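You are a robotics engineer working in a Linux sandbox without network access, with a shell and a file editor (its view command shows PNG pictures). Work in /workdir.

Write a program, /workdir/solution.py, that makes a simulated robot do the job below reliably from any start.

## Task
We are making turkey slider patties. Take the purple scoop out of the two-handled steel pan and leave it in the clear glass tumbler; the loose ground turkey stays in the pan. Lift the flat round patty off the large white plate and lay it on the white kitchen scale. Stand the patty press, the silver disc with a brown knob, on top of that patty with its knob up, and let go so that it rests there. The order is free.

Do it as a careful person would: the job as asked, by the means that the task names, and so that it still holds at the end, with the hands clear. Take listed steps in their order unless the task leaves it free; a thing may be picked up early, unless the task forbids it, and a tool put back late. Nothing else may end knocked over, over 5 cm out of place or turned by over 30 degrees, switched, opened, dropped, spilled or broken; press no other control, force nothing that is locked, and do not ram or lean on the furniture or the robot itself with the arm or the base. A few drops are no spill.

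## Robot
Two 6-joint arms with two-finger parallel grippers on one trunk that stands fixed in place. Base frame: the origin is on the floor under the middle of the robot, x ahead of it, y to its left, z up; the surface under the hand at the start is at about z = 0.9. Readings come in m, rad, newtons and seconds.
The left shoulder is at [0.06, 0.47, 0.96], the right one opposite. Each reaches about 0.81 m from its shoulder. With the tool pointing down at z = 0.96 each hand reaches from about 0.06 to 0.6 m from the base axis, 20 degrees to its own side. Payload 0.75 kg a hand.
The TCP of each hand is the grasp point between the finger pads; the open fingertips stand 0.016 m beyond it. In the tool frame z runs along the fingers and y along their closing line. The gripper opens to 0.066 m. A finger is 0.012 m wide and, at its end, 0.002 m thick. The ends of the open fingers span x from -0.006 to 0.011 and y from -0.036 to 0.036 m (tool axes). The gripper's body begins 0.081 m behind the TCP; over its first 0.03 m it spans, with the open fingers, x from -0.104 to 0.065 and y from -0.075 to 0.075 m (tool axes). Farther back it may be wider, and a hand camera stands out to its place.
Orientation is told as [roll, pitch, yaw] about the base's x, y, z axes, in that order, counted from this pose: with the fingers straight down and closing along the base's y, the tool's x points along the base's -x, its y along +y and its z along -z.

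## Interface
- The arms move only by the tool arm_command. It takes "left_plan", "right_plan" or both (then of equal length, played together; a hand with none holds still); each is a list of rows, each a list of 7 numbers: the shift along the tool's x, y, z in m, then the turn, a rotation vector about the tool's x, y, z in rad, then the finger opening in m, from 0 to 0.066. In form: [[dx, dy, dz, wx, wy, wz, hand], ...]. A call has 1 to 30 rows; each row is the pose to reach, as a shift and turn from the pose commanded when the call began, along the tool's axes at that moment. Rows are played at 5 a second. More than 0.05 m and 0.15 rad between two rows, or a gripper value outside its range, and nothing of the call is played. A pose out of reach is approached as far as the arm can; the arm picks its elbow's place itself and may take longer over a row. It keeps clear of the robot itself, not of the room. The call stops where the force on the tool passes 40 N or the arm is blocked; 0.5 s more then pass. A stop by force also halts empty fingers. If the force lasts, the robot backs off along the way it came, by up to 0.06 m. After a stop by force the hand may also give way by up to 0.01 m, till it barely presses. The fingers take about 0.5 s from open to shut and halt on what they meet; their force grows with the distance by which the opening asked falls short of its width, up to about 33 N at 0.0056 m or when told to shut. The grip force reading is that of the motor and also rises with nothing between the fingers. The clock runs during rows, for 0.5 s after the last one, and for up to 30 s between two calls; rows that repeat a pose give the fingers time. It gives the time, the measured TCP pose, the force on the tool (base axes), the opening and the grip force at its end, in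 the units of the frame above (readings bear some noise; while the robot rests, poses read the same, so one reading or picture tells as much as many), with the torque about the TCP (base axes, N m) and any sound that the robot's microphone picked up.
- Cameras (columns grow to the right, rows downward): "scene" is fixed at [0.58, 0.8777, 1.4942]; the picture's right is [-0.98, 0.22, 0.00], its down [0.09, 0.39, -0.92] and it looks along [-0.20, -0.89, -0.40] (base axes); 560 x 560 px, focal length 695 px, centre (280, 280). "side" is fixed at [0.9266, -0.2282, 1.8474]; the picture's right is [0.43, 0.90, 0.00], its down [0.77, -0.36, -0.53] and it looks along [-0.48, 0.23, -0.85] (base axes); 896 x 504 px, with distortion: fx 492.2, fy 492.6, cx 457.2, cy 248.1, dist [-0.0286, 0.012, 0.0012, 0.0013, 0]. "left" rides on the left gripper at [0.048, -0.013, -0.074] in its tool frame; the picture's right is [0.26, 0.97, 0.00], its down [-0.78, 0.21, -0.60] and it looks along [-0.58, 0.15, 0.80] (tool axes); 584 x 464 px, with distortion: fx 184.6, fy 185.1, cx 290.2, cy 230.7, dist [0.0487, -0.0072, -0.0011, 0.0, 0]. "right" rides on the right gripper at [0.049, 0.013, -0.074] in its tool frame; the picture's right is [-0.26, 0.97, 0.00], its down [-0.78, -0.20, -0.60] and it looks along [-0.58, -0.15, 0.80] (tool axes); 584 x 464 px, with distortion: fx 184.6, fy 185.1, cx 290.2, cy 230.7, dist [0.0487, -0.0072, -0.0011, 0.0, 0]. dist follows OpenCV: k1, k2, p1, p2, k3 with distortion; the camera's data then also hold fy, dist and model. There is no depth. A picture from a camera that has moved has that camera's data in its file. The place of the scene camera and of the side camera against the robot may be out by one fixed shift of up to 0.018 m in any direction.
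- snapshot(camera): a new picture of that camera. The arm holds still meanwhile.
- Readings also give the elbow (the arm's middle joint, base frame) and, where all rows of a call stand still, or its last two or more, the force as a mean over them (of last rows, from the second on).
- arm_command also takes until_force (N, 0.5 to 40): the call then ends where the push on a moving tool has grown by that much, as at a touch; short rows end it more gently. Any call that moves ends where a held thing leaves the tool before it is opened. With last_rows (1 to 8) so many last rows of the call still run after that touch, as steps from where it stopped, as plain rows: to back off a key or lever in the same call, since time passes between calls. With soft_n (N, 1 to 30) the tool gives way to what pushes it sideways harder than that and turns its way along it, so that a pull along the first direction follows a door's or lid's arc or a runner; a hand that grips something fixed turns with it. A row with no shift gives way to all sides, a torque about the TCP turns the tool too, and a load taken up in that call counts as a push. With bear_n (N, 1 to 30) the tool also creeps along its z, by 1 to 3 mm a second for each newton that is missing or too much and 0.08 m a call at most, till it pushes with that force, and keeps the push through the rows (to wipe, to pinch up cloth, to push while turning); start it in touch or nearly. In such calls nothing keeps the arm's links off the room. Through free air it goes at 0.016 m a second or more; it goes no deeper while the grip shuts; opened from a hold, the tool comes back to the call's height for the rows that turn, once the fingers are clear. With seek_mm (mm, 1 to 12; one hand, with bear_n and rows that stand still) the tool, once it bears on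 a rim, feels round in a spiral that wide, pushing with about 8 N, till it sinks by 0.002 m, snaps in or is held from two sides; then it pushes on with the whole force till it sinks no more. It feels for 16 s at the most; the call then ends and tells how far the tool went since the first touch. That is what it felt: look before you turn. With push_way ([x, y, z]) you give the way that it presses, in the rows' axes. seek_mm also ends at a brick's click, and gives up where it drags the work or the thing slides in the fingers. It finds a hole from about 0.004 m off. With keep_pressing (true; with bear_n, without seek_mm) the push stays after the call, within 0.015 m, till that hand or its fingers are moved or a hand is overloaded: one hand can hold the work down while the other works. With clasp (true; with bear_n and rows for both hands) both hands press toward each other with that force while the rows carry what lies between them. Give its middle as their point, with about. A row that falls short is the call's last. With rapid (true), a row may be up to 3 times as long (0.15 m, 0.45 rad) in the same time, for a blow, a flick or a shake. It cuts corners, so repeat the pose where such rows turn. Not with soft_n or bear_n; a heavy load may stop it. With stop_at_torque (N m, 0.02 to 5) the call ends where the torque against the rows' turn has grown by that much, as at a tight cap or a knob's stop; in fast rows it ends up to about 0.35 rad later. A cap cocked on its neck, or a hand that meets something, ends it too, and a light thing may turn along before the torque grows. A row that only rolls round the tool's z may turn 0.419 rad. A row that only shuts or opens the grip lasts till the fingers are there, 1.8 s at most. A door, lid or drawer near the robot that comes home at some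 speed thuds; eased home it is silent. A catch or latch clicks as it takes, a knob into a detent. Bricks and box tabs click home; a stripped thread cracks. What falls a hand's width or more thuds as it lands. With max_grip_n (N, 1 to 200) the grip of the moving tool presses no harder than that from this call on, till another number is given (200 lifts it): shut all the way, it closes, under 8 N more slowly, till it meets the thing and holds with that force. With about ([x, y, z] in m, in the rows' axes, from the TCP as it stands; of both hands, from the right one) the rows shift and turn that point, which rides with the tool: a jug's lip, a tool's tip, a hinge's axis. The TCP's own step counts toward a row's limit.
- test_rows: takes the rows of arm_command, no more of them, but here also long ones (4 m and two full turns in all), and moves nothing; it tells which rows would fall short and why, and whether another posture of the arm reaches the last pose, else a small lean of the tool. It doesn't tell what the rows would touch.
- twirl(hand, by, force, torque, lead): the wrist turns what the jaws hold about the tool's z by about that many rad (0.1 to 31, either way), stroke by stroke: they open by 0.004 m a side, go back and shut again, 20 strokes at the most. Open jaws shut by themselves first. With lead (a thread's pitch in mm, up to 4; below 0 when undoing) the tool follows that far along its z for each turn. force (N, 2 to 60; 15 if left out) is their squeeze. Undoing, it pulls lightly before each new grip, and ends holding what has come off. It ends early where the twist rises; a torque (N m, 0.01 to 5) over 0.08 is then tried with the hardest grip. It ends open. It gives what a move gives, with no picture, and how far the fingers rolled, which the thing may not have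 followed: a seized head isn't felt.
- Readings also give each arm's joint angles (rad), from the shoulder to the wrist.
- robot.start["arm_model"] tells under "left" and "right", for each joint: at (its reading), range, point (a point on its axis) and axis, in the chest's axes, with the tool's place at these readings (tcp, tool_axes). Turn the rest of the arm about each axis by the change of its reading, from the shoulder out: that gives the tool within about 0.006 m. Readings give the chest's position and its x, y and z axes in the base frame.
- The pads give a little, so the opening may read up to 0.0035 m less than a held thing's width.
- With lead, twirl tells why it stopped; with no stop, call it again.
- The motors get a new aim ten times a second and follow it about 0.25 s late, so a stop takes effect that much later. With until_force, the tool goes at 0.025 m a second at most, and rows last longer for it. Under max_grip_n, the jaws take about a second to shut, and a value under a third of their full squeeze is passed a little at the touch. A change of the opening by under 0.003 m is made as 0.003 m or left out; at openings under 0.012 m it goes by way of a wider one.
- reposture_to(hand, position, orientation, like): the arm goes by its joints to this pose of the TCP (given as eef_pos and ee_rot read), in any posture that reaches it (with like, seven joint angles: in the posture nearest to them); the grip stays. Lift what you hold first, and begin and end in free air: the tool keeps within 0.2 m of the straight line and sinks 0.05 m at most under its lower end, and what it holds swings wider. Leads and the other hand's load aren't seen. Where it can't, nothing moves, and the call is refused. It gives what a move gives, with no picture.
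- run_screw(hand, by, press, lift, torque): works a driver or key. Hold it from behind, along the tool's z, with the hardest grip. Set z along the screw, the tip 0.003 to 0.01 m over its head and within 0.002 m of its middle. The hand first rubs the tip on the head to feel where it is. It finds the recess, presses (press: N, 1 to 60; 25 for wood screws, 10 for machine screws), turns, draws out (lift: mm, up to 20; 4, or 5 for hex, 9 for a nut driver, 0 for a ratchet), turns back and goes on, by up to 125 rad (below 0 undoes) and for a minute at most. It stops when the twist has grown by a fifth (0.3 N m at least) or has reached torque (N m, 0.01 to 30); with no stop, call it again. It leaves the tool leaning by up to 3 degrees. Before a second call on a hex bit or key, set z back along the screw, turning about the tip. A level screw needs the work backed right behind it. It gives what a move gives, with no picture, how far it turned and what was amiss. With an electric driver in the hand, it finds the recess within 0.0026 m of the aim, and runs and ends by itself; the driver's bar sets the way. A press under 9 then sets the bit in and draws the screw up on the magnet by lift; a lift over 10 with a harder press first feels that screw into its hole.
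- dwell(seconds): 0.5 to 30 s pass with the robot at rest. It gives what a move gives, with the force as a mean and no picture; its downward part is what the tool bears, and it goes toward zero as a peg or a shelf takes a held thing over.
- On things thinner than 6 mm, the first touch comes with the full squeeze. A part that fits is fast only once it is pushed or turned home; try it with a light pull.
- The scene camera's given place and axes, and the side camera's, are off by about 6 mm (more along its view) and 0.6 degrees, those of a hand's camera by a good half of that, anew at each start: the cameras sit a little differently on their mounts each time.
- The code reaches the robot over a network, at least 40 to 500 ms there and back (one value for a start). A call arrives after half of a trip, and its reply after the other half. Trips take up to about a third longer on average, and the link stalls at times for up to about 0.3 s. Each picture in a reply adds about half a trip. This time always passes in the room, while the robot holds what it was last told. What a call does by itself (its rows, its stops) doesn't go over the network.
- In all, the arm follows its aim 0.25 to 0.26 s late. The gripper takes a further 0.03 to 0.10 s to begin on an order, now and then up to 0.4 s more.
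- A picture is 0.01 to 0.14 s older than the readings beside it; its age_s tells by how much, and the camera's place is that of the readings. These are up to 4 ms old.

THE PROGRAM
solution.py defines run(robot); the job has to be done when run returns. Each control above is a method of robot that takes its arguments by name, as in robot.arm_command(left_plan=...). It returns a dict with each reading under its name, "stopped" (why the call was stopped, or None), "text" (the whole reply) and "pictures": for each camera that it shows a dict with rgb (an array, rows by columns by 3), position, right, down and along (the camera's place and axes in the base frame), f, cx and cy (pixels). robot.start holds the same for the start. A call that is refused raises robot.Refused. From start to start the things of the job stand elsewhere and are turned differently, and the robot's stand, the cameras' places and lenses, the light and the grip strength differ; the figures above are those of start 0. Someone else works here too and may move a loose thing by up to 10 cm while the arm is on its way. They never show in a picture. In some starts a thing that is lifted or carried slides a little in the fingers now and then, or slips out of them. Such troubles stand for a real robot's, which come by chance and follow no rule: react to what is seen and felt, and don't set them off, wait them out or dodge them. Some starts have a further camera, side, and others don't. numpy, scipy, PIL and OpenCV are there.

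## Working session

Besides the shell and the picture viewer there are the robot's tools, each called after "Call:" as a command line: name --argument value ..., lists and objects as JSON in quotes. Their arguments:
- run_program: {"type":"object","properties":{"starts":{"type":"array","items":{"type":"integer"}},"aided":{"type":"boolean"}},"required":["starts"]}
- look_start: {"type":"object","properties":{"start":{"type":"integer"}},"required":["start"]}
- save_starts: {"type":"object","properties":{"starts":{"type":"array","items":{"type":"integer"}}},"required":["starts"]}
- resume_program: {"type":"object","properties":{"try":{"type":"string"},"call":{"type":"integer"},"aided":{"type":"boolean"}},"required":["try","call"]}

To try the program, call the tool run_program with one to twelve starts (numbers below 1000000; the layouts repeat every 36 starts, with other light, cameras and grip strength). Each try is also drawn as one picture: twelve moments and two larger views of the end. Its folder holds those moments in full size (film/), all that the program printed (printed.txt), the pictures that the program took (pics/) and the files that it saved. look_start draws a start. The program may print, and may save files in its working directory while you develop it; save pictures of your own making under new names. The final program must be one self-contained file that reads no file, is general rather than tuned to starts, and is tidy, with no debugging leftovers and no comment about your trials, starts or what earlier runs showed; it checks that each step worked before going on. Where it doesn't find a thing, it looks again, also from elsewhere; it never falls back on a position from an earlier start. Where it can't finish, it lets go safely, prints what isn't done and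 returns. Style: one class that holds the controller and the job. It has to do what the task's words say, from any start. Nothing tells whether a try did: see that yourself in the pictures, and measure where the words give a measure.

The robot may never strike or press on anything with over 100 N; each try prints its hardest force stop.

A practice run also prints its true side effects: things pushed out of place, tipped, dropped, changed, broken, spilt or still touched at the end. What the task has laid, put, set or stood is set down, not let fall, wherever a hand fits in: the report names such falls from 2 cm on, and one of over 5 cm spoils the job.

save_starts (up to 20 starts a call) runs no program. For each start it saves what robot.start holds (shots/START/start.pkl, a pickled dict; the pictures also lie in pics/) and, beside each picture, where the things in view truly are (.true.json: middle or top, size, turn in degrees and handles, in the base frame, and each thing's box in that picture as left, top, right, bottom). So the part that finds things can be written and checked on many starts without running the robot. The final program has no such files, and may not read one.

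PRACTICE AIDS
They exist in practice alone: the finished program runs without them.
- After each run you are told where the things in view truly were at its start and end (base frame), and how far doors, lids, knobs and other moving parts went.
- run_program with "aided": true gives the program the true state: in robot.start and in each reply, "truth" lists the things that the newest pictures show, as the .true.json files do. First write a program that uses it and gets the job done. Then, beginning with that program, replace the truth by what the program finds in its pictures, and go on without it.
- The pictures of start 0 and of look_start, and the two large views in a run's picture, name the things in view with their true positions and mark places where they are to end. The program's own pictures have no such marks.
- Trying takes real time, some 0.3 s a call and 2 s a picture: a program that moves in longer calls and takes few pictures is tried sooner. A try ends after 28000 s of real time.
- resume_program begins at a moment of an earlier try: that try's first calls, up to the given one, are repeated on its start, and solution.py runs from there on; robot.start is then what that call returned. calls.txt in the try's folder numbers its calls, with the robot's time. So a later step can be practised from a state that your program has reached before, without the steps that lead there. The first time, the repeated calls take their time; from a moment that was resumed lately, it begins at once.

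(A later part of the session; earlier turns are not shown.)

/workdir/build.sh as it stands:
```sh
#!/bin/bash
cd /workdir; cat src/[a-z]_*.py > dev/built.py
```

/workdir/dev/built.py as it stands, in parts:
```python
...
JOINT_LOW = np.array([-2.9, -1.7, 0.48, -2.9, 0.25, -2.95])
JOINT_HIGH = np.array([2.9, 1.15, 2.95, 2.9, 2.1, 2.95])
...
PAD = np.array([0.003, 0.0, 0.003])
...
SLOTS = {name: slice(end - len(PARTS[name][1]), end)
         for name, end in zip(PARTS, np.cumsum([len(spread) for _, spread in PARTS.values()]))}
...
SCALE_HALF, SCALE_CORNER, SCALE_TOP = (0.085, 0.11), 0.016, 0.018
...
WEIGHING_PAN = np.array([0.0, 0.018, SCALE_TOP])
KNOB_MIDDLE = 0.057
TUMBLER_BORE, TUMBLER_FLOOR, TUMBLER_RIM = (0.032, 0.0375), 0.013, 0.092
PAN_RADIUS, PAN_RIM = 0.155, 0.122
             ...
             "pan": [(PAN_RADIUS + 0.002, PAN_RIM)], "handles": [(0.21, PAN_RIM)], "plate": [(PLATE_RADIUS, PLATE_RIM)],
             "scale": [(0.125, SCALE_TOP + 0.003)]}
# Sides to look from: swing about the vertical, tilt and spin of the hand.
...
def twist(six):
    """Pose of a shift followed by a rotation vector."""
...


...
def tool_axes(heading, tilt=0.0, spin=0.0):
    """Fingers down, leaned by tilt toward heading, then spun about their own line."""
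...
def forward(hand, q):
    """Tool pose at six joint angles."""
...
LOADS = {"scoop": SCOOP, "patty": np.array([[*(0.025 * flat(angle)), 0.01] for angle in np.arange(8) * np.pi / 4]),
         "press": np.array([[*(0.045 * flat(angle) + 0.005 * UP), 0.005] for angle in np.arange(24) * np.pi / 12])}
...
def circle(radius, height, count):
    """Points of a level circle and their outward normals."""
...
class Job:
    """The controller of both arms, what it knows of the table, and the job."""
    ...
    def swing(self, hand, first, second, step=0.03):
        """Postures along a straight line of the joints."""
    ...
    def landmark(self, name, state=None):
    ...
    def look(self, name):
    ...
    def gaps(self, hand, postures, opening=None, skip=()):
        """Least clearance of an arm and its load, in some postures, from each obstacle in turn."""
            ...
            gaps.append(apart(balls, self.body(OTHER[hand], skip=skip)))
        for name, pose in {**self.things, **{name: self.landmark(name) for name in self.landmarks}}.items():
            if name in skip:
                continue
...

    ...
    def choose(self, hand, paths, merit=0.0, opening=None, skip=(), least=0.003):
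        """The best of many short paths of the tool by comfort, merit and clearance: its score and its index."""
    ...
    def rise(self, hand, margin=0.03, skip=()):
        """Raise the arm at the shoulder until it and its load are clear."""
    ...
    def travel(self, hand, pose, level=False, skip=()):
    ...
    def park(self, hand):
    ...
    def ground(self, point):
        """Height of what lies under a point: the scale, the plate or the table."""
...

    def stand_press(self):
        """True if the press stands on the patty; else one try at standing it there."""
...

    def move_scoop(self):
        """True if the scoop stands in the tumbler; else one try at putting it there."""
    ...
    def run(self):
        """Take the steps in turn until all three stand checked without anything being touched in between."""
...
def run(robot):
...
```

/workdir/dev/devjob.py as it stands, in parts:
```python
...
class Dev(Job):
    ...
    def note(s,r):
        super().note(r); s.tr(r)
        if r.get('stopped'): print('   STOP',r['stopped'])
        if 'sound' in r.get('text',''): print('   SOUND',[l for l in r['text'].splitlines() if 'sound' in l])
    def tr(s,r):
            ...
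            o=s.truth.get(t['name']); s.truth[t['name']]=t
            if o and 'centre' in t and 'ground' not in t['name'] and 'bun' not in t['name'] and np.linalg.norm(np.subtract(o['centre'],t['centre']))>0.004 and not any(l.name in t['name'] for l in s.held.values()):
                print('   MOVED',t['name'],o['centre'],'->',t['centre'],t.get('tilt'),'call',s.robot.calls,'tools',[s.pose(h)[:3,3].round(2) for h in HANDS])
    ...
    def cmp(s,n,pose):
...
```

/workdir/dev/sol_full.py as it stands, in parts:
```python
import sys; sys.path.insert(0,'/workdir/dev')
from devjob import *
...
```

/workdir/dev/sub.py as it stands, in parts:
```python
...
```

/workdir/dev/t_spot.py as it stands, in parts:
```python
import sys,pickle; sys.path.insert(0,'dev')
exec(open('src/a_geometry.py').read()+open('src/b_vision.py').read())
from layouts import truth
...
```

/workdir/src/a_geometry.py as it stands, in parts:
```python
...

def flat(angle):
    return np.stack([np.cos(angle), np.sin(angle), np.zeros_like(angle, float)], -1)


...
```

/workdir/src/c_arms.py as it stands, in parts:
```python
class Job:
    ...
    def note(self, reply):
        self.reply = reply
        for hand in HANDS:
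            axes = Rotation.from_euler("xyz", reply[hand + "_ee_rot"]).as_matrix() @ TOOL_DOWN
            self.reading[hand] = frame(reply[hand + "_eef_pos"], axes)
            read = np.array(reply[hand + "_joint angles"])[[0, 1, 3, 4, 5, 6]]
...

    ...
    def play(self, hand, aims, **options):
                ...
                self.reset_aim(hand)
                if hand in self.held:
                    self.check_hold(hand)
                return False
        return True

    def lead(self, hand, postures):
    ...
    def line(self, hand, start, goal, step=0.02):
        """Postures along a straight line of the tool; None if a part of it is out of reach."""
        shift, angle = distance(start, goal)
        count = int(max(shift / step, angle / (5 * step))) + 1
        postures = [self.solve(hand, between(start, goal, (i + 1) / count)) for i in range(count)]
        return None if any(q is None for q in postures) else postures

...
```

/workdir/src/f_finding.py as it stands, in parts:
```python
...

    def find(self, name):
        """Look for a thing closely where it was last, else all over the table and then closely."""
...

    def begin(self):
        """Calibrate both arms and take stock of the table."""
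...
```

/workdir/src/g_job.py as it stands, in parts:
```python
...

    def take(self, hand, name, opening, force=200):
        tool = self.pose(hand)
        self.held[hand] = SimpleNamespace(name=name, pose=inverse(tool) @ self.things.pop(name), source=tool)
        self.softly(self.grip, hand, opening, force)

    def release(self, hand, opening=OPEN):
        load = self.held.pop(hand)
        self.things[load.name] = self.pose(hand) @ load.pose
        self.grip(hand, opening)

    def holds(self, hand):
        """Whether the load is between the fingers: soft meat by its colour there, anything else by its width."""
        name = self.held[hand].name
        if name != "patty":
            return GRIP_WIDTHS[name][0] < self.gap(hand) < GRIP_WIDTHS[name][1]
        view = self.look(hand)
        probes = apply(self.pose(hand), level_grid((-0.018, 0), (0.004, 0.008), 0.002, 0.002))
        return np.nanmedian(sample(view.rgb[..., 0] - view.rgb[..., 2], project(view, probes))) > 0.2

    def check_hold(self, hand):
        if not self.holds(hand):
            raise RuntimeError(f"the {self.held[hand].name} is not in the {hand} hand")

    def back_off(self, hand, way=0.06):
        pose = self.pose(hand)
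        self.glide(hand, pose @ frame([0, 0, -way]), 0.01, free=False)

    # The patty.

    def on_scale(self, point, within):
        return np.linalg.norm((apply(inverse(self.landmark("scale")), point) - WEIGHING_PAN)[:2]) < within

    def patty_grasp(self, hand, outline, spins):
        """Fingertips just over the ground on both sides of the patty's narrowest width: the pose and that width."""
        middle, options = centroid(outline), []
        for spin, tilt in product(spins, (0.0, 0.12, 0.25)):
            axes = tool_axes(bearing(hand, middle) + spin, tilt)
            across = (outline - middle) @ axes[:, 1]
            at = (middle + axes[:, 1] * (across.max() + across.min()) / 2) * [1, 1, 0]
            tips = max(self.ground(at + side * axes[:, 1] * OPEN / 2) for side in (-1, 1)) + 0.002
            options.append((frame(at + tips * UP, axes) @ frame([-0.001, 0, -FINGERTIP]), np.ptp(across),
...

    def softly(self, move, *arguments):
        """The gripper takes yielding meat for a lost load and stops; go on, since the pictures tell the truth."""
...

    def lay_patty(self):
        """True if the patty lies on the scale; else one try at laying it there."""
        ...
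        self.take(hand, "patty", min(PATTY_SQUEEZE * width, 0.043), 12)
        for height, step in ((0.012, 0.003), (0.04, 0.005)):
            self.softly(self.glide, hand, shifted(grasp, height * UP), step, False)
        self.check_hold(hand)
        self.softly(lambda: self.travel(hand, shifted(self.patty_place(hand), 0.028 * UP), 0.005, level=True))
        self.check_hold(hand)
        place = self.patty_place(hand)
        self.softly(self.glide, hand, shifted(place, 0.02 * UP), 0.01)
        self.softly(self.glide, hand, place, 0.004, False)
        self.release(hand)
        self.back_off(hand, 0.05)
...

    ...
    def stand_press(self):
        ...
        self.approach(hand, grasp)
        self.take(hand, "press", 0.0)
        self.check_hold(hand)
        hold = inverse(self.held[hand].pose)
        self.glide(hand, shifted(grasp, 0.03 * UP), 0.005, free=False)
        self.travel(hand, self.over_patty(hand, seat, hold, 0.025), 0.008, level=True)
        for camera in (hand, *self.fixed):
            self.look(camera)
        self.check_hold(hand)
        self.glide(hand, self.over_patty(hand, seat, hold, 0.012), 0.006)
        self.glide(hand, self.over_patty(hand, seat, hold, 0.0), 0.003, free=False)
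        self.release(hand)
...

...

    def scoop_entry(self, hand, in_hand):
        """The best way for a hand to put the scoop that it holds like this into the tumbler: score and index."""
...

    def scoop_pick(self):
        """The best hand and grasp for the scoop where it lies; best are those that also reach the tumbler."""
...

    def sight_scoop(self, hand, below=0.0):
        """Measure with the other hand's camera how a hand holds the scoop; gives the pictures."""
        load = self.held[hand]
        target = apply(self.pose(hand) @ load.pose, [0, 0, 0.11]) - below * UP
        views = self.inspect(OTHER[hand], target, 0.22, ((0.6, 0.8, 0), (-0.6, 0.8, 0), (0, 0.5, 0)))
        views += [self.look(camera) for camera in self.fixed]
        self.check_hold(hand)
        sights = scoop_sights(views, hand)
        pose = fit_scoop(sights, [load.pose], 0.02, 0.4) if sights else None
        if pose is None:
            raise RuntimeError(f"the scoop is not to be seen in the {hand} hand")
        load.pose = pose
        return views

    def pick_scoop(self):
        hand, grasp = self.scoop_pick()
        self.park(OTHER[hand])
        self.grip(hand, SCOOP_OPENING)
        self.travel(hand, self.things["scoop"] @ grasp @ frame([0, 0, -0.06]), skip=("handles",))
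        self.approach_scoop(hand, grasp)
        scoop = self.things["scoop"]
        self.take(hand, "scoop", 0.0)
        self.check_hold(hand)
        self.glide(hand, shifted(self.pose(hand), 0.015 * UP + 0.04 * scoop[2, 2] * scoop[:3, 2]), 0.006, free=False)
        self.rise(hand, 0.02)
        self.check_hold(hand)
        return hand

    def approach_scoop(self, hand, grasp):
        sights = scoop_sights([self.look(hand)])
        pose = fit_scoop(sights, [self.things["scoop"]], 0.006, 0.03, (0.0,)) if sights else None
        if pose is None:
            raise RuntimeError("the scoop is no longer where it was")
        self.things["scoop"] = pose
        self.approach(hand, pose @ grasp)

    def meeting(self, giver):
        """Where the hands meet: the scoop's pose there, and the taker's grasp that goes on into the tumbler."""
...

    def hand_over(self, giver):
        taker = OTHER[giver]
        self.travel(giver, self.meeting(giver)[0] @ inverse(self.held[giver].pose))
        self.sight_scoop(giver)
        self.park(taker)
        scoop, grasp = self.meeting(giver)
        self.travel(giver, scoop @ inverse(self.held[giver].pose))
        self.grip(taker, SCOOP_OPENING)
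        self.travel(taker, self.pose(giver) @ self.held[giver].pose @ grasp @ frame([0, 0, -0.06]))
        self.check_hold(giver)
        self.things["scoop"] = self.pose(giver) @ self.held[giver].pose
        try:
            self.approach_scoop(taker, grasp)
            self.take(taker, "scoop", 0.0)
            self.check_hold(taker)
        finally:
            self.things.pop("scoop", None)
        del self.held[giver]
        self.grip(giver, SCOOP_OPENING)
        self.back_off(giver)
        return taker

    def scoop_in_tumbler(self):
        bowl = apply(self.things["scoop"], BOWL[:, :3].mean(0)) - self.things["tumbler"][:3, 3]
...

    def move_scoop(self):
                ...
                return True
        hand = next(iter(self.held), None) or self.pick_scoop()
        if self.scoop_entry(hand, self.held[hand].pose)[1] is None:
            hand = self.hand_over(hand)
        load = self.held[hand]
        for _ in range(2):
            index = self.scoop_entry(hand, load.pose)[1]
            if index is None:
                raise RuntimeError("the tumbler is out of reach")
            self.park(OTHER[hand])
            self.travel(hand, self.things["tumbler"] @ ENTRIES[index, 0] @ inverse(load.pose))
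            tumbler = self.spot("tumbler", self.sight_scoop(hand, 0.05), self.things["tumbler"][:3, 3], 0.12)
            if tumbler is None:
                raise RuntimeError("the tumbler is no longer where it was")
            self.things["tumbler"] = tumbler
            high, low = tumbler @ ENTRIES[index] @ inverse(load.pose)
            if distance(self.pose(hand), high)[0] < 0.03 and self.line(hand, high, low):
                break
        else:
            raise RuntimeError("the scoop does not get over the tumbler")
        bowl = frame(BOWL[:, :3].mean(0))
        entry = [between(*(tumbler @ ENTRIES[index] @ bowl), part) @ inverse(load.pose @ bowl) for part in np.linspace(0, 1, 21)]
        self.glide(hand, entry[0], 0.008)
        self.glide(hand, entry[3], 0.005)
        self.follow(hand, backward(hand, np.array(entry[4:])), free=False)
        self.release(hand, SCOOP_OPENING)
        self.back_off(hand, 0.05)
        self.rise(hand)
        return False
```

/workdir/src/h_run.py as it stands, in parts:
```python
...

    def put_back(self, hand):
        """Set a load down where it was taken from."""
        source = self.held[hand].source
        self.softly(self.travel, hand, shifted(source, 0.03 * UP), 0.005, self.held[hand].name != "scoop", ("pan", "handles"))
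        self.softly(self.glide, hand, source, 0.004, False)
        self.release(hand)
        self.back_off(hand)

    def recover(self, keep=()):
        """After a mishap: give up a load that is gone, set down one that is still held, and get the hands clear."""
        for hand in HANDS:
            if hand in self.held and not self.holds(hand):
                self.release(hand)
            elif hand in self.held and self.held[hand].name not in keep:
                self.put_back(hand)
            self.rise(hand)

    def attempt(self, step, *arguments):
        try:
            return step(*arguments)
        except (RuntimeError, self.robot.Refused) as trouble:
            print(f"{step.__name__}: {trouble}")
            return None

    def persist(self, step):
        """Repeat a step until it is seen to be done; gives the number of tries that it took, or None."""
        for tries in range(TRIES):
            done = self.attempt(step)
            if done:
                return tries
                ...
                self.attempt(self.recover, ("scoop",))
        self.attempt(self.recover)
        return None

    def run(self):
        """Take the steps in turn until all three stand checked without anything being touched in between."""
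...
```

```bash
cd /workdir; cat > /tmp/e3.py <<'EOF'
import sys; sys.path.insert(0,'dev')
from sub import *
cut('src/f_finding.py','    def find(self, name)','    def begin(','''    def examine(self, name, guess):
        """Pose of a thing by close pictures of where it is thought to be; None if they do not show it."""
        target = apply(guess, [0, 0, 0.0 if name == "patty" else 0.04])
        hand = self.nearer(target)
        if OTHER[hand] not in self.held:
            self.park(OTHER[hand])
        views = self.inspect(hand, target, 0.22, SIDES[2:] if name == "patty" else SIDES)
        if name in ("scoop", "tumbler"):
            views += [self.look(camera) for camera in self.fixed]
        return self.spot(name, views, guess[:3, 3], 0.12)

    def find(self, name):
        """Look for a thing closely where it was last, else all over the table and then closely."""
        for sides in (None, SURVEY[:3], SURVEY[3:]):
            guess = self.things.get(name)
            if sides:
                near = self.things.get(name, self.landmark("plate" if name == "patty" else "scale"))
                guess = self.spot(name, self.survey(sides), near[:3, 3], 0.6)
            for _ in range(3):
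                pose = None if guess is None else self.examine(name, guess)
                if pose is None:
                    break
                self.things[name] = pose
                if distance(guess, pose)[0] < 0.03:
                    return pose
                guess = pose
        raise RuntimeError(f"the {name} is not to be seen")

''')
g='src/g_job.py'
cut(g,'    def take(','    # The patty.','''    def take(self, hand, name, opening, force=200):
        thing = self.things.pop(name)
        self.held[hand] = SimpleNamespace(name=name, pose=inverse(self.pose(hand)) @ thing, source=thing)
        self.grip(hand, opening, force)
        self.check_hold(hand)

    def release(self, hand, opening=OPEN):
        load = self.held.pop(hand)
        self.things[load.name] = self.pose(hand) @ load.pose
        self.grip(hand, opening)

    def holds(self, hand, name):
        """Whether a thing is between the fingers: soft meat by its colour there, anything else by its width."""
        if name != "patty":
            return GRIP_WIDTHS[name][0] < self.gap(hand) < GRIP_WIDTHS[name][1]
        view = self.look(hand)
        probes = apply(self.pose(hand), level_grid((-0.018, 0), (0.004, 0.008), 0.002, 0.002))
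        return np.nanmedian(sample(view.rgb[..., 0] - view.rgb[..., 2], project(view, probes))) > 0.2

    def check_hold(self, hand):
        if not self.holds(hand, self.held[hand].name):
            raise RuntimeError(f"the {self.held[hand].name} is not in the {hand} hand")

    def back_off(self, hand, way=0.06):
        self.glide(hand, self.pose(hand) @ frame([0, 0, -way]), 0.01)

    def set_down(self, hand, path, opening=OPEN):
        """Lower the load through poses of the tool, let go if it got there, and draw the hand back."""
        postures = [self.solve(hand, pose) for pose in path]
        if any(q is None for q in postures):
            raise RuntimeError(f"the place for the {self.held[hand].name} is out of reach")
        self.follow(hand, postures, free=False)
        if distance(self.pose(hand), path[-1])[0] > 0.018:
            raise RuntimeError(f"the {self.held[hand].name} did not get down to its place")
        self.release(hand, opening)
        self.back_off(hand, 0.05)

    def lower(self, hand, goal):
        self.set_down(hand, straight(self.pose(hand), goal, 0.0035))

''')
cut(g,'    def softly(','    def lay_patty','')
cut(g,'        for height, step in ((0.012','        return False\n\n    def patty_place','''        for height, step in ((0.012, 0.003), (0.04, 0.005)):
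            self.glide(hand, shifted(grasp, height * UP), step)
        self.check_hold(hand)
        self.travel(hand, shifted(self.patty_place(hand), 0.028 * UP), level=True)
        self.check_hold(hand)
        place = self.patty_place(hand)
        self.glide(hand, shifted(place, 0.02 * UP), 0.01)
        self.lower(hand, place)
''')
cut(g,'        self.take(hand, "press", 0.0)','        return False\n\n    # The scoop','''        self.take(hand, "press", 0.0)
        hold = inverse(self.held[hand].pose)
        self.glide(hand, shifted(grasp, 0.03 * UP), 0.005)
        self.travel(hand, self.over_patty(hand, seat, hold, 0.025), level=True)
        for camera in (hand, *self.fixed):
            self.look(camera)
        self.check_hold(hand)
        self.glide(hand, self.over_patty(hand, seat, hold, 0.012), 0.006)
        self.lower(hand, self.over_patty(hand, seat, hold, 0.0))
''')
cut(g,'    def scoop_entry(','    def scoop_pick(','''    def scoop_entry(self, hand, in_hand, stay=0.0):
        """The best way for a hand to put the scoop that it holds like this into the tumbler: score and index.

        With stay, ways for which the hand need not turn are preferred."""
        tools = self.things["tumbler"] @ ENTRIES @ inverse(in_hand)
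        paths = np.concatenate([tools, tools[:, 1:] @ frame([0, 0, -0.05])], 1)
        turned = np.linalg.norm(tools[:, 0, :3, :3] - self.pose(hand)[:3, :3], axis=(1, 2))
        return self.choose(hand, paths, np.minimum(ENTRY_PLAY / 0.006, 1.2) - stay * turned, SCOOP_OPENING, ("scoop", "arm"), 0.004)

''')
cut(g,'    def sight_scoop(','    def meeting(','''    def sight_scoop(self, hand, below=0.0):
        """Pictures of a held scoop, by the other hand and the fixed cameras."""
        target = apply(self.pose(hand) @ self.held[hand].pose, [0, 0, 0.11]) - below * UP
        views = self.inspect(OTHER[hand], target, 0.22, ((0.6, 0.8, 0), (-0.6, 0.8, 0), (0, 0.5, 0)))
        return views + [self.look(camera) for camera in self.fixed]

    def measure_hold(self, hand, views):
        """Find in pictures how the scoop sits in a hand; gives how far that is from what was thought."""
        self.check_hold(hand)
        load, sights = self.held[hand], scoop_sights(views, hand)
        pose = fit_scoop(sights, [load.pose], 0.02, 0.4) if sights else None
        if pose is None:
            raise RuntimeError(f"the scoop is not to be seen in the {hand} hand")
        load.pose, before = pose, load.pose
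        return np.linalg.norm(apply(pose, SCOOP[:, :3]) - apply(before, SCOOP[:, :3]), axis=1).max()

    def pick_scoop(self):
        hand, grasp = self.scoop_pick()
        self.park(OTHER[hand])
        self.grip(hand, SCOOP_OPENING)
        self.travel(hand, self.things["scoop"] @ grasp @ frame([0, 0, -0.06]), skip=("handles",))
        sights = scoop_sights([self.look(hand)])
        scoop = fit_scoop(sights, [self.things["scoop"]], 0.006, 0.03, (0.0,)) if sights else None
        if scoop is None or distance(scoop, self.things["scoop"])[0] > 0.015:
            raise RuntimeError("the scoop is no longer where it was")
        self.things["scoop"] = scoop
        self.approach(hand, scoop @ grasp)
        self.take(hand, "scoop", 0.0)
        self.glide(hand, shifted(self.pose(hand), 0.015 * UP + 0.04 * scoop[2, 2] * scoop[:3, 2]), 0.006)
        self.rise(hand, 0.02)
        self.check_hold(hand)
        return hand

''')
cut(g,'    def hand_over(','    def scoop_in_tumbler','''    def hand_over(self, giver):
        taker, load = OTHER[giver], self.held[giver]
        for _ in range(3):
            scoop, grasp = self.meeting(giver)
            self.park(taker)
            self.travel(giver, scoop @ inverse(load.pose))
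            views = self.sight_scoop(giver)
            if self.measure_hold(giver, views) < 0.02:
                break
        self.grip(taker, SCOOP_OPENING)
        self.travel(taker, self.pose(giver) @ load.pose @ grasp @ frame([0, 0, -0.06]))
        self.measure_hold(giver, views + [self.look(taker)])
        self.approach(taker, self.pose(giver) @ load.pose @ grasp)
        self.grip(taker, 0.0)
        if self.holds(taker, "scoop"):
            giver, taker, load.pose = taker, giver, inverse(grasp)
            self.held = {giver: load}
        self.grip(taker, SCOOP_OPENING)
        self.back_off(taker)

''')
cut(g,'        hand = next(iter(self.held), None)',None,'''            self.pick_scoop()
        hand, load = next(iter(self.held.items()))
        if self.scoop_entry(hand, load.pose)[1] is None:
            self.hand_over(hand)
            hand = next(iter(self.held))
        for sighted in range(4):
            index = self.scoop_entry(hand, load.pose, 1.5 if sighted else 0.0)[1]
            if index is None:
                raise RuntimeError("the tumbler is out of reach")
            entry = self.things["tumbler"] @ ENTRIES[index]
            self.park(OTHER[hand])
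            shift, angle = distance(self.pose(hand) @ load.pose, entry[0])
            if sighted and shift < 0.05 and angle < 0.6:
                break
            self.travel(hand, entry[0] @ inverse(load.pose))
            views = self.sight_scoop(hand, 0.05)
            self.measure_hold(hand, views)
            tumbler = self.spot("tumbler", views, self.things["tumbler"][:3, 3], 0.12)
            if tumbler is None:
                raise RuntimeError("the tumbler is no longer where it was")
            self.things["tumbler"] = tumbler
        else:
            raise RuntimeError("the scoop does not get over the tumbler")
        bowl = frame(BOWL[:, :3].mean(0))
        path = [pose @ inverse(load.pose @ bowl) for pose in straight(*(entry @ bowl), 0.005)]
        self.glide(hand, entry[0] @ inverse(load.pose), 0.008)
        self.glide(hand, path[2], 0.005)
        self.check_hold(hand)
        self.set_down(hand, path[3:], SCOOP_OPENING)
        self.rise(hand)
        return False
''')
sub(g,'''        self.rise(hand, 0.02)
        self.check_hold(hand)
        return hand
''','''        self.rise(hand, 0.02)
        self.check_hold(hand)
''')
cut('src/h_run.py','    def put_back','    def attempt(','''    def put_back(self, hand):
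        """Set a load down where it was taken from."""
        load = self.held[hand]
        rest = load.source @ inverse(load.pose)
        if load.name == "scoop":
            self.travel(hand, shifted(rest, 0.13 * UP), skip=("handles",))
        else:
            self.travel(hand, shifted(rest, 0.03 * UP), level=True)
        self.lower(hand, rest)

    def let_go(self, hand):
        """Bring a load as far down as there is room, and open the hand."""
        room = self.room(hand, [self.posture(hand)], skip=("arm",))
        self.attempt(self.glide, hand, shifted(self.pose(hand), -max(room, 0) * UP), 0.005, False)
        self.release(hand)

    def recover(self, keep=()):
        """After a mishap: give up a load that is gone, set down one that is still held, and get the hands clear."""
        for hand, load in list(self.held.items()):
            if not self.holds(hand, load.name):
                self.release(hand)
            elif load.name not in keep:
                self.attempt(self.put_back, hand)
                if hand in self.held:
                    self.let_go(hand)
        for hand in HANDS:
            self.rise(hand)

''')
sub('src/h_run.py','''            if hand in self.held:
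                self.attempt(self.release, hand)
            self.attempt(self.rise, hand)
''','')
sub('src/h_run.py','''        for hand in HANDS:
            self.attempt(self.park, hand)
''','''        self.attempt(self.recover)
        for hand in HANDS:
            self.attempt(self.park, hand)
''')
sub('src/a_geometry.py','def flat(angle):','''def straight(start, goal, step):
    """Poses at even steps along a straight line, without its start."""
    shift, angle = distance(start, goal)
    count = int(max(shift, angle / 5) / step) + 1
    return [between(start, goal, (i + 1) / count) for i in range(count)]


def flat(angle):''')
cut('src/c_arms.py','        shift, angle = distance(start, goal)\n        count = int(max(shift / step, angle / (5','        return None if any','''        postures = [self.solve(hand, pose) for pose in straight(start, goal, step)]
''')
EOF
python3 /tmp/e3.py && ./build.sh && sed -n '/def meeting/,/def hand_over/p' src/g_job.py | head -5; python3 -c "import sys; sys.path.insert(0,'dev'); import built"
```

```text
    def meeting(self, giver):
        """Where the hands meet: the scoop's pose there, and the taker's grasp that goes on into the tumbler."""
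        taker, tumbler = OTHER[giver], self.things["tumbler"][:3, 3]
        in_hand = self.held[giver].pose
        taken = apply(inverse(in_hand), PAD)[2]
```

```bash
cd /workdir; cat > /tmp/e4.py <<'EOF'
import sys; sys.path.insert(0,'dev')
from sub import *
sub('src/g_job.py','''        if self.holds(taker, "scoop"):
            giver, taker, load.pose = taker, giver, inverse(grasp)
            self.held = {giver: load}
        self.grip(taker, SCOOP_OPENING)
        self.back_off(taker)
''','''        if self.holds(taker, "scoop"):
            load.pose, self.held = inverse(grasp), {taker: load}
        empty = giver if taker in self.held else taker
        self.grip(empty, SCOOP_OPENING)
        self.back_off(empty)
''')
EOF
python3 /tmp/e4.py; ./build.sh; python3 - <<'EOF'
import json,glob
for s in (0,5,27):
    T={}
    for f in glob.glob(f'/workdir/shots/{s}/pics/*.true.json'):
        for t in json.load(open(f))['things']: T[t['name']]=t
    print(s)
    for n,t in T.items(): print('  ',n,{k:v for k,v in t.items() if k not in('name','box')})
EOF
cat dev/layouts.py | head -30
```

```text
0
   purple portion scoop {'centre': [0.654, -0.123, 0.984], 'size': [0.164, 0.049, 0.026], 'yaw': 45.0, 'tilt': 54, 'foot_top_z': [0.909, 1.059]}
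   tumbler {'centre': [0.469, 0.105, 0.946], 'size': [0.08, 0.078, 0.092], 'yaw': -35.0, 'tilt': 0, 'foot_top_z': [0.9, 0.992]}
   turkey patty {'centre': [0.45, -0.38, 0.915], 'corners': [[0.482, -0.37, 0.909], [0.442, -0.346, 0.916], [0.416, -0.384, 0.916], [0.459, -0.41, 0.909]], 'top_z': 0.924}
   kitchen scale pan {'top': [0.37, -0.112, 0.918], 'size': [0.146, 0.14], 'yaw': 0.0}
   patty press {'centre': [0.305, 0.119, 0.937], 'size': [0.098, 0.098, 0.075], 'yaw': -180.0, 'tilt': 0, 'foot_top_z': [0.9, 0.975]}
   kitchen scale {'centre': [0.37, -0.13, 0.909], 'size': [0.17, 0.22, 0.018], 'yaw': 0.0, 'tilt': 0, 'foot_top_z': [0.9, 0.918]}
   kitchen scale tare button {'centre': [0.425, -0.216, 0.919], 'handles': [[0.425, -0.216, 0.921]], 'moves': 'slides', 'axis': [0.0, 0.0, -1.0], 'now': -0.0, 'shut_open': [0.0, 0.002]}
   white patty plate {'centre': [0.45, -0.38, 0.912], 'size': [0.254, 0.254, 0.023], 'yaw': -90.0, 'tilt': 0, 'foot_top_z': [0.9, 0.923]}
5
   purple portion scoop {'centre': [0.654, -0.023, 0.984], 'size': [0.164, 0.049, 0.026], 'yaw': 45.0, 'tilt': 54, 'foot_top_z': [0.909, 1.059]}
   tumbler {'centre': [0.495, 0.22, 0.946], 'size': [0.08, 0.078, 0.092], 'yaw': -24.0, 'tilt': 0, 'foot_top_z': [0.9, 0.992]}
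   turkey patty {'centre': [0.45, -0.28, 0.915], 'corners': [[0.482, -0.27, 0.909], [0.442, -0.246, 0.916], [0.415, -0.284, 0.916], [0.459, -0.31, 0.909]], 'top_z': 0.924}
   kitchen scale pan {'top': [0.37, -0.012, 0.918], 'size': [0.146, 0.14], 'yaw': 0.0}
   patty press {'centre': [0.332, 0.236, 0.937], 'size': [0.098, 0.098, 0.075], 'yaw': 160.0, 'tilt': 0, 'foot_top_z': [0.9, 0.975]}
   kitchen scale {'centre': [0.37, -0.03, 0.909], 'size': [0.17, 0.22, 0.018], 'yaw': 0.0, 'tilt': 0, 'foot_top_z': [0.9, 0.918]}
   kitchen scale tare button {'centre': [0.425, -0.116, 0.919], 'handles': [[0.425, -0.116, 0.921]], 'moves': 'slides', 'axis': [0.0, 0.0, -1.0], 'now': -0.0, 'shut_open': [0.0, 0.002]}
   white patty plate {'centre': [0.45, -0.28, 0.912], 'size': [0.254, 0.254, 0.023], 'yaw': -90.0, 'tilt': 0, 'foot_top_z': [0.9, 0.923]}
27
   purple portion scoop {'centre': [0.704, -0.173, 0.984], 'size': [0.164, 0.049, 0.026], 'yaw': 45.0, 'tilt': 54, 'foot_top_z': [0.909, 1.059]}
   tumbler {'centre': [0.435, 0.008, 0.946], 'size': [0.08, 0.078, 0.092], 'yaw': -52.0, 'tilt': 0, 'foot_top_z': [0.9, 0.992]}
   turkey patty {'centre': [0.5, -0.43, 0.915], 'corners': [[0.532, -0.42, 0.909], [0.492, -0.396, 0.916], [0.466, -0.434, 0.916], [0.509, -0.46, 0.909]], 'top_z': 0.924}
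   kitchen scale pan {'top': [0.42, -0.162, 0.918], 'size': [0.146, 0.14], 'yaw': 0.0}
   patty press {'centre': [0.404, 0.149, 0.937], 'size': [0.098, 0.098, 0.075], 'yaw': -28.0, 'tilt': 0, 'foot_top_z': [0.9, 0.975]}
   kitchen scale {'centre': [0.42, -0.18, 0.909], 'size': [0.17, 0.22, 0.018], 'yaw': 0.0, 'tilt': 0, 'foot_top_z': [0.9, 0.918]}
   kitchen scale tare button {'centre': [0.475, -0.266, 0.919], 'handles': [[0.475, -0.266, 0.921]], 'moves': 'slides', 'axis': [0.0, 0.0, -1.0], 'now': -0.0, 'shut_open': [0.0, 0.002]}
   white patty plate {'centre': [0.5, -0.43, 0.912], 'size': [0.254, 0.254, 0.023], 'yaw': -90.0, 'tilt': 0, 'foot_top_z': [0.9, 0.923]}
import pickle,json,glob,os,numpy as np
def truth(s):
    T={}
    for f in glob.glob(f'/workdir/shots/{s}/pics/*.true.json'):
        for t in json.load(open(f))['things']: T[t['name']]=t
    return T
if __name__=='__main__':
  L=np.array([0.06,0.47]);R=np.array([0.06,-0.47]);d=lambda a,b:round(float(np.linalg.norm(np.array(a[:2])-b)),2)
  for s in range(36):
    T=truth(s); st=pickle.load(open(f'shots/{s}/start.pkl','rb'))
    sc=np.array(T['purple portion scoop']['centre']);h=sc[:2]-0.045*np.array([0.707,0.707])
    tu=T['tumbler']['centre'];pr=T['patty press']['centre'];pa=T['turkey patty']['centre'];sl=np.array(pa)+[-0.08,0.268,0]
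    print(f"{s:2d} pat {pa[:2]} R{d(pa,R)} | scale R{d(sl,R)} L{d(sl,L)} | press {pr[:2]} R{d(pr,R)} L{d(pr,L)} | handle R{d(h,R)} L{d(h,L)} yaw {T['purple portion scoop']['yaw']} | tum {tu[:2]} R{d(tu,R)} L{d(tu,L)} | t-p {d(tu,np.array(pr[:2]))}")
```

```bash
cd /workdir; cat > /tmp/e5.py <<'EOF'
import sys; sys.path.insert(0,'dev')
from sub import *
sub('src/e_planning.py','''        for name, pose in {**self.things, **{name: self.landmark(name) for name in self.landmarks}}.items():
''','''        places = {**self.things, **{name: self.landmark(name) for name in self.landmarks}}
        if "scale" in places:
            places["button"] = places["scale"] @ frame(TARE_BUTTON)
        for name, pose in places.items():
''')
sub('src/a_geometry.py','KNOB_MIDDLE = 0.057\n','TARE_BUTTON = (0.055, -0.086, 0.0)\nKNOB_MIDDLE = 0.057\n','''"scale": [(0.125, SCALE_TOP + 0.003)]}''','''"scale": [(0.125, SCALE_TOP + 0.003)], "button": [(0.012, 0.05)]}''')
EOF
python3 /tmp/e5.py; ./build.sh
cat > dev/sim.py <<'EOF'
"""Kinematic stand-in for planning tests: perfect tracking, perception = truth + noise."""
import sys,glob,pickle,json,time,io,contextlib,traceback; sys.path.insert(0,'/workdir/dev')
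import built
from built import *
np.set_printoptions(precision=3,suppress=True,linewidth=200)
class Refused(Exception): pass
def truth(s):
    T={}
    for f in glob.glob(f'/workdir/shots/{s}/pics/*.true.json'):
        for t in json.load(open(f))['things']: T[t['name']]=t
    c=lambda n:np.array([*T[n]['centre'][:2],0.9])
    W=dict(tumbler=frame(c('tumbler')),press=frame(c('patty press')),pan=frame(c('purple portion scoop')+[.097,.073,0]),patty=frame(c('turkey patty')+[0,0,.006]),plate=frame(c('turkey patty')),scale=frame(c('turkey patty')+[-.08,.25,0]))
    W['scoop']=frame(T['purple portion scoop']['centre'],tool_axes(np.pi/4,0.628,np.pi))@frame([0.0065,0,-0.082]); return W
class Sim(Job):
    def __init__(s,start,seed=0,disturb=None,slip=None,verbose=False):
        s.W=truth(start); s.rng=np.random.default_rng(seed); s.disturb=disturb; s.slip=slip; s.att={}; s.g={h:OPEN for h in HANDS}; s.events=[]; s.worst={}; s.rows=0; s.looks=0; s.minel=9; s.carried=0; s.verbose=verbose; s.tag=''; s.high={}
        s.slipat=s.rng.uniform(0.03,0.45 if slip=='scoop' else 0.28); s.scoop0=s.W['scoop']; s.cpu={}
        super().__init__(SimpleNamespace(start=pickle.load(open(f'/workdir/shots/{start}/start.pkl','rb')),Refused=Refused))
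        s.trail={h:np.zeros((2,6)) for h in HANDS}
        built.spot_rings=lambda views,name,base,mid,half:(1,s.seen(name)) if np.linalg.norm((s.W[name][:3,3]-mid)[:2])<0.025 else (0,None)
        built.scoop_sights=lambda views,holder=None: SimpleNamespace(holder=holder,count=3)
        def fit(sights,guesses,shift,angle,rolls=None):
            p=s.seen('scoop')
            if sights.holder: p=inverse(s.pose(sights.holder))@p
            return p if distance(p,guesses[0])[0]<3*shift+0.01 else None
        built.fit_scoop=fit
    def seen(s,n):
        if n=='scoop': return s.W[n]@twist(s.rng.normal(0,[.001]*3+[.01,.01,.05]))
        return shifted(s.W[n],s.rng.normal(0,[.001,.001,0]))
    def gap(s,h): return s.g[h]
    def reset_aim(s,h): s.aim[h]=s.joints[h]
    def ev(s,t):
        s.events.append(t)
        if s.verbose: print('   ',t,file=sys.stderr)
    def look(s,name):
        s.looks+=1
        for n in('plate','scale'): s.state[SLOTS[n]][:2]=s.W[n][:2,3]; s.landmarks.add(n)
        return SimpleNamespace(name=name,eye=frame())
    def camera(s,v,st): return frame()
    def spot(s,n,views,near,half):
        if not views or n!='scoop' and np.abs((s.W[n][:3,3]-near)[:2]).max()>half or s.W[n][2,3]<0.5: return None
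        return s.seen(n)
    def spot_patty(s,v,near,half):
        p=s.seen('patty')[:3,3]; return p+circle(0.032,0.01,40)[0] if np.linalg.norm((p-near)[:2])<0.035 else None
    def holds(s,h,name): return h in s.att and s.att[h][0]==name
    def truegaps(s,h):
        keep=s.things,s.held,s.unknown,s.landmarks,s.state.copy()
        own=[a[0] for a in s.att.values()]
        s.things={n:p for n,p in s.W.items() if n not in own}; s.held={k:SimpleNamespace(name=a[0],pose=a[1]) for k,a in s.att.items()}; s.unknown=0; s.landmarks=set()
        both=len(s.att)==2 or (own==['scoop'] and s.tag=='hand_over')
        out={}
        for n in list(s.things)+['arm']:
            skip=tuple(k for k in list(s.things)+['arm','button'] if k!=n)+(('scoop',) if both and n=='arm' else ())
            if n=='pan' and (own==['scoop'] or 'scoop' in s.things and 0): skip+=('scoop',) if np.linalg.norm((s.W['scoop'][:3,3]-s.W['pan'][:3,3])[:2])<0.24 and s.tag=='pick_scoop' else ()
            if n=='tumbler' and s.tag=='set_down': skip+=('scoop',)
            if n in('plate','scale') and s.tag in('set_down','grasping'): continue
            g=s.gaps(h,[s.posture(h)],skip=skip); out['table']=g[0]; out['trunk']=g[1]
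            if len(g)>2: out[n]=g[2:].min()
        s.things,s.held,s.unknown,s.landmarks,s.state=keep; return out
    def rest(s,n,how):
        p=s.W[n]
        if n=='scoop':
            bowl=apply(p,BOWL[:,:3].mean(0))
            if np.linalg.norm((bowl-s.W['tumbler'][:3,3])[:2])<0.02: s.ev(f'scoop in tumbler fall {bowl[2]-0.935:.3f}') if bowl[2]>0.95 else 0; s.W[n]=shifted(p,min(0.935-bowl[2],0)*UP); return
            if np.linalg.norm((bowl-s.W['pan'][:3,3])[:2])<0.15: s.W[n]=s.scoop0; s.ev(how+' scoop into pan'); return
            for _ in range(300):
                c=(bowl+s.rng.normal(0,0.04,3))*[1,1,0]; up=s.rng.random()<0.6
                q=frame(c+(s.ground(c)+(0.0135 if up else 0.008))*UP,tool_axes(s.rng.uniform(0,6.3),1.67 if up else 1.57,np.pi*up))@frame([0,0,-0.082])
                b=apply(q,SCOOP[:,:3]); lift=max(s.ground(x) for x in b[::5])-s.ground(c)
                if all(np.linalg.norm((b-s.W[k][:3,3])[:,:2],axis=1).min()>r for k,r in(('tumbler',.045),('press',.055),('pan',.15))) and b[:,0].min()>0.24: break
            s.W[n]=shifted(q,lift*UP); s.ev(f'{how} scoop on table {c[:2]} dir {q[:2,2]} up={up}')
        else:
            at=p[:3,3].copy(); z=s.ground(at)+(0.018 if n=='press' and np.linalg.norm((at-s.W['patty'][:3,3])[:2])<0.04 else 0)
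            if how=='slip' or at[2]-z>0.012: s.ev(f'{how} {n} {at[:2]} fall {at[2]-z:.3f}')
            s.W[n]=frame([at[0],at[1],z])
    def play(s,h,aims,**o):
        for a in aims:
            if not (np.all(a>JOINT_LOW-0.12) and np.all(a<JOINT_HIGH+0.1)): s.ev(f'LIMIT {s.tag} {a}')
            before=s.pose(h); s.joints[h]=s.aim[h]=np.array(a); s.rows+=1; now=s.pose(h)
            if h in s.att:
                n=s.att[h][0]; s.W[n]=now@s.att[h][1]; s.minel=min(s.minel,a[2]); s.high[n]=max(s.high.get(n,0),apply(s.W[n],LOADS[n][:,:3])[:,2].min()-0.9)
                if n==s.slip:
                    s.carried+=distance(before,now)[0]
                    if s.carried>s.slipat and len(s.att)==1:
                        s.slip=None; del s.att[h]; s.g[h]=0; s.rest(n,'slip')
                        if n!='patty': s.check_hold(h)
            d=s.disturb
            if d and d not in [x[0] for x in s.att.values()] and np.linalg.norm(now[:3,3]-s.W[d][:3,3])<(0.14 if d in('patty','press','scoop') else 0.25) and now[2,3]<1.15:
                for _ in range(200):
                    q=shifted(s.W[d],s.rng.uniform(0.05,0.1)*flat(s.rng.uniform(0,6.3))); R=dict(press=.05,tumbler=.04,pan=.17,scale=.11,plate=.127,patty=.035)
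                    if q[0,3]>0.29 and (np.linalg.norm((q[:3,3]-s.W['plate'][:3,3])[:2])<0.08 if d=='patty' else all(np.linalg.norm((q[:3,3]-s.W[k][:3,3])[:2])>R[k]+R[d]+.005 for k in R if k not in(d,'patty'))): s.W[d]=q; s.ev(f'moved {d} to {q[:2,3]}'); break
                s.disturb=None
            for n,g in s.truegaps(h).items():
                key=(n,s.tag)
                if g<s.worst.get(key,9): s.worst[key]=g
        if o:
            if s.opening[h]<0.05 and h not in s.att:
                pad=apply(s.pose(h),PAD)
                for n,pts in(('patty',[[0,0,.012]]),('press',[[0,0,KNOB_MIDDLE]]),('scoop',SCOOP[:,:3])):
                    if np.linalg.norm(apply(s.W[n],pts)-pad,axis=1).min()<0.014: s.att[h]=(n,inverse(s.pose(h))@s.W[n]); s.g[h]=dict(patty=.041,press=.038,scoop=.02)[n]
                if h not in s.att: s.g[h]=s.opening[h]; s.ev('empty grip')
            elif s.opening[h]>=0.05:
                s.g[h]=s.opening[h]
                if h in s.att:
                    n=s.att.pop(h)[0]
                    if not s.att: s.rest(n,'release')
        return True
    def attempt(s,step,*a):
        buf=io.StringIO()
        with contextlib.redirect_stdout(buf): r=super().attempt(step,*a)
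        if buf.getvalue(): s.ev(buf.getvalue().strip())
        return r
def tagged(name,tag=None):
    def f(s,*a,**k):
        old=s.tag; s.tag=tag or name; t=time.process_time()
        if name=='hand_over': s.ev('HO')
        try: return getattr(Job,name)(s,*a,**k)
        finally: s.tag=old; s.cpu[name]=s.cpu.get(name,0)+time.process_time()-t
    setattr(Sim,name,f)
for n in('lay_patty','stand_press','move_scoop','pick_scoop','hand_over','set_down','look_at','park','meeting','scoop_pick','travel','recover','approach'): tagged(n) if n not in('approach','travel') else 0
def one(start,seed=0,disturb=None,slip=None,verbose=False):
    t=time.time(); j=Sim(start,seed,disturb,slip,verbose); buf=io.StringIO()
    try:
        with contextlib.redirect_stdout(buf): j.run()
    except Exception: buf.write('CRASH '+traceback.format_exc())
    W=j.W; ok=[np.linalg.norm((W['patty'][:3,3]-apply(W['scale'],WEIGHING_PAN))[:2])<0.035,np.linalg.norm((W['patty'][:3,3]-W['press'][:3,3])[:2])<0.02,np.linalg.norm((apply(W['scoop'],BOWL[:,:3].mean(0))-W['tumbler'][:3,3])[:2])<0.02]
    exp={('plate','lay_patty'),('patty','lay_patty'),('patty','set_down'),('scale','lay_patty'),('press','stand_press'),('press','set_down'),('patty','stand_press'),('table','lay_patty'),('scoop','set_down'),('scoop','pick_scoop')}
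    close={f'{k[0]}@{k[1]}':round(g*1e3) for k,g in j.worst.items() if g<0.008 and k not in exp}
    return f"{start:2d} {'ok ' if all(ok) else 'FAIL'} {buf.getvalue().strip()} el{j.minel:.2f} looks {j.looks} high { {k:round(v,2) for k,v in j.high.items()} } {close} cpu { {k:round(v) for k,v in j.cpu.items() if k in('meeting','scoop_pick')} } {time.time()-t:.0f}s".replace('np.float64','').replace("'",'')+''.join('\n      '+e for e in j.events if e!='HO')+(' HO' if 'HO' in j.events else '')
if __name__=='__main__':
    from multiprocessing import Pool
    import argparse; a=argparse.ArgumentParser(); a.add_argument('starts',nargs='*',type=int); a.add_argument('-d'); a.add_argument('-s'); a.add_argument('--seed',type=int,default=0); a.add_argument('-v',action='store_true'); a=a.parse_args()
    def job(s): return one(s,a.seed*100+s,a.d,a.s,a.v)
    with Pool(2) as p:
        for r in p.imap(job,a.starts or range(36)): print(r,flush=True)
EOF
OMP_NUM_THREADS=1 OPENBLAS_NUM_THREADS=1 python3 dev/sim.py 0 27 5 6
```

```text
 0 ok  Done. el0.96 looks 61 high {patty: (0.05), press: (0.07), scoop: (0.22)} {table@stand_press: 4, tumbler@move_scoop: 5} cpu {scoop_pick: 1} 3s
27 ok  Done. el0.85 looks 61 high {patty: (0.05), press: (0.13), scoop: (0.22)} {table@stand_press: 4, tumbler@move_scoop: 6} cpu {scoop_pick: 0} 4s
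 5 ok  Done. el0.73 looks 61 high {patty: (0.05), press: (0.07), scoop: (0.23)} {table@stand_press: 4} cpu {scoop_pick: 0} 3s
 6 ok  Done. el0.55 looks 66 high {patty: (0.05), press: (0.07), scoop: (0.31)} {table@stand_press: 4, pan@pick_scoop: 5, pan@recover: -87, tumbler@move_scoop: 8} cpu {scoop_pick: 0} 3s
      f: a straight move is out of the left arm's reach
```

```bash
cd /workdir; python3 - <<'EOF'
import sys; sys.path.insert(0,'dev')
from sub import *
cut('dev/devjob.py','    def holds(','    def attempt','''    def holds(s,h,name):
        r=super().holds(h,name); l=s.held.get(h); print('   holds',h,name,r,s.gap(h),l and s.cmp(l.name,s.pose(h)@l.pose)); return r
    def measure_hold(s,h,*k):
        a=s.held[h].pose; v=super().measure_hold(h,*k); b=s.held[h].pose
        print('   in hand moved',np.round(np.array(distance(a,b))*[1e3,57.3],1),'max',np.round(1e3*v,1),s.cmp('scoop',s.pose(h)@b)); return v
    def meeting(s,h):
        t=time.process_time(); r=super().meeting(h); print('   meeting',r[0][:3,3],r[0][:3,2],f'{time.process_time()-t:.1f}s'); return r
    def set_down(s,h,path,*a):
        print('   set_down goal',path[-1][:3,3]); super().set_down(h,path,*a)
''')
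sub('dev/devjob.py',"        if r.get('stopped'): print('   STOP',r['stopped'])","        if r.get('stopped'): print('   STOP',r['stopped'][:90],[np.round(s.joints[h],2) for h in HANDS if h in r['stopped']])\n        for k in r:\n            if 'out of reach' in k: print('   SHORT',k,r[k])",
"if o and 'centre' in t and 'ground' not in t['name'] and 'bun' not in t['name']","if o and 'centre' in t and not any(w in t['name'] for w in('ground','bun','parsley'))")
EOF
cat > solution.py <<'EOF'
import sys; sys.path.insert(0,'/workdir/dev')
from devjob import *
@guarded
def run(robot):
    j=Dev(robot)
    for h in HANDS: j.reset_aim(h)
    built.JOINT_LOW[2]=0.3
    for h in HANDS:
        for el in (0.9,0.75,0.68,0.62,0.56,0.5):
            q=np.array([0.0,1.08-el/2-0.08,el,0.3,0.7,0.0]); P=forward(h,q)
            print('ELBOW',h,el,P[:3,3]); F=[]
            try:
                j.follow(h,j.swing(h,j.posture(h),q))
                for d in ([0,0,0.03],[0,0,0],[-0.04,0,0.03],[0,0,0],[-0.01,0.04,0],[-0.01,-0.04,0],[0,0,0]):
                    goal=shifted(P,np.array(d)-[0.008*(d[2]>0),0,0]); Job.glide(j,h,goal,0.005); F.append((round(float(np.linalg.norm(j.reply[h+'_force']))),round(1e3*distance(j.pose(h),goal)[0])))
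            except RuntimeError as e: print(e)
            print('  ',F)
        j.follow(h,j.swing(h,j.posture(h),np.array([0,-0.3,1.5,0,1.9,0])))
EOF
python3 -c "
import sys; sys.path.insert(0,'dev')
from built import *
for el in (0.9,0.75,0.68,0.62,0.56,0.5): print(forward('right',np.array([0.0,1.08-el/2-0.08,el,0.3,0.7,0.0]))[:3,3])"
```

```text
[ 0.73220802 -0.43198124  1.11694195]
[ 0.75218631 -0.43198124  1.13570467]
[ 0.7601837  -0.43198124  1.14412874]
[ 0.76635634 -0.43198124  1.15117026]
[ 0.7718933  -0.43198124  1.15803973]
[ 0.77678961 -0.43198124  1.16473099]
```

Call:
run_program --starts '[5,6,27]' --aided true

```text
start 5: the program ran to its end; ended at 251 s after 92 calls; force stops 3, the hardest at 40 N; side effects: none; picture: runs/028_start5/film.png
truly, at the start (base frame, m): purple portion scoop middle [0.654, -0.023, 0.984], turned 45.0 degrees; tumbler middle [0.495, 0.22, 0.946], turned -24.0 degrees; turkey patty middle [0.45, -0.28, 0.915]; kitchen scale pan top [0.37, -0.012, 0.918], turned 0.0 degrees; patty press middle [0.332, 0.236, 0.937], turned 160.0 degrees; kitchen scale middle [0.37, -0.03, 0.909], turned 0.0 degrees; kitchen scale tare button middle [0.425, -0.116, 0.919], slid to -0.0 (shut 0.0, open 0.002); white patty plate middle [0.45, -0.28, 0.912], turned -90.0 degrees
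truly, at the end (base frame, m): purple portion scoop middle [0.654, -0.023, 0.984], turned 45.0 degrees; tumbler middle [0.495, 0.22, 0.946], turned -24.0 degrees; turkey patty middle [0.45, -0.28, 0.915]; kitchen scale pan top [0.37, -0.012, 0.918], turned 0.0 degrees; patty press middle [0.332, 0.236, 0.937], turned 160.0 degrees; white patty plate middle [0.45, -0.28, 0.912], turned -90.0 degrees
truly, parts that move: kitchen scale tare button slides from 0 (shut) to 2 (open) mm: -0 at the start, -0 to -0 on the way, -0 at the end; induction plate heat dial turns from 210 (shut) to 0 (open) degrees: 210 at the start, 210 to 210 on the way, 210 at the end

start 6: the program ran to its end; ended at 208 s after 93 calls; force stops 15, the hardest at 40 N; side effects: none; picture: runs/028_start6/film.png
truly, at the start (base frame, m): purple portion scoop middle [0.654, -0.023, 0.984], turned 45.0 degrees; tumbler middle [0.502, 0.279, 0.946], turned -112.0 degrees; turkey patty middle [0.45, -0.28, 0.915]; kitchen scale pan top [0.37, -0.012, 0.918], turned 0.0 degrees; patty press middle [0.299, 0.247, 0.937], turned -69.0 degrees; white patty plate middle [0.45, -0.28, 0.912], turned -90.0 degrees; kitchen scale tare button middle [0.425, -0.116, 0.919], slid to -0.0 (shut 0.0, open 0.002)
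truly, at the end (base frame, m): purple portion scoop middle [0.654, -0.023, 0.984], turned 45.0 degrees; tumbler middle [0.502, 0.279, 0.946], turned -112.0 degrees; turkey patty middle [0.45, -0.28, 0.915]; kitchen scale pan top [0.37, -0.012, 0.918], turned 0.0 degrees; patty press middle [0.299, 0.247, 0.937], turned -69.0 degrees; white patty plate middle [0.45, -0.28, 0.912], turned -90.0 degrees
truly, parts that move: kitchen scale tare button slides from 0 (shut) to 2 (open) mm: -0 at the start, -0 to -0 on the way, -0 at the end; dial turns from 0 (shut) to 355 (open) degrees: 0 at the start, 0 to 0 on the way, 0 at the end; induction plate heat dial turns from 210 (shut) to 0 (open) degrees: 210 at the start, 210 to 210 on the way, 210 at the end

start 27: the program ran to its end; ended at 266 s after 116 calls; force stops 19, the hardest at 40 N; side effects: none; picture: runs/028_start27/film.png
truly, at the start (base frame, m): purple portion scoop middle [0.704, -0.173, 0.984], turned 45.0 degrees; tumbler middle [0.435, 0.008, 0.946], turned -52.0 degrees; turkey patty middle [0.5, -0.43, 0.915]; kitchen scale pan top [0.42, -0.162, 0.918], turned 0.0 degrees; patty press middle [0.404, 0.149, 0.937], turned -28.0 degrees; kitchen scale middle [0.42, -0.18, 0.909], turned 0.0 degrees; kitchen scale tare button middle [0.475, -0.266, 0.919], slid to -0.0 (shut 0.0, open 0.002); white patty plate middle [0.5, -0.43, 0.912], turned -90.0 degrees
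truly, at the end (base frame, m): purple portion scoop middle [0.704, -0.173, 0.984], turned 45.0 degrees; tumbler middle [0.435, 0.008, 0.946], turned -52.0 degrees; turkey patty middle [0.5, -0.43, 0.915]; kitchen scale pan top [0.42, -0.162, 0.918], turned 0.0 degrees; patty press middle [0.404, 0.149, 0.937], turned -28.0 degrees; white patty plate middle [0.5, -0.43, 0.912], turned -90.0 degrees; kitchen scale tare button middle [0.475, -0.266, 0.919], slid to -0.0 (shut 0.0, open 0.002); kitchen scale middle [0.42, -0.18, 0.909], turned 0.0 degrees
truly, parts that move: kitchen scale tare button slides from 0 (shut) to 2 (open) mm: -0 at the start, -0 to -0 on the way, -0 at the end; dial turns from 0 (shut) to 355 (open) degrees: 0 at the start, 0 to 0 on the way, 0 at the end
```

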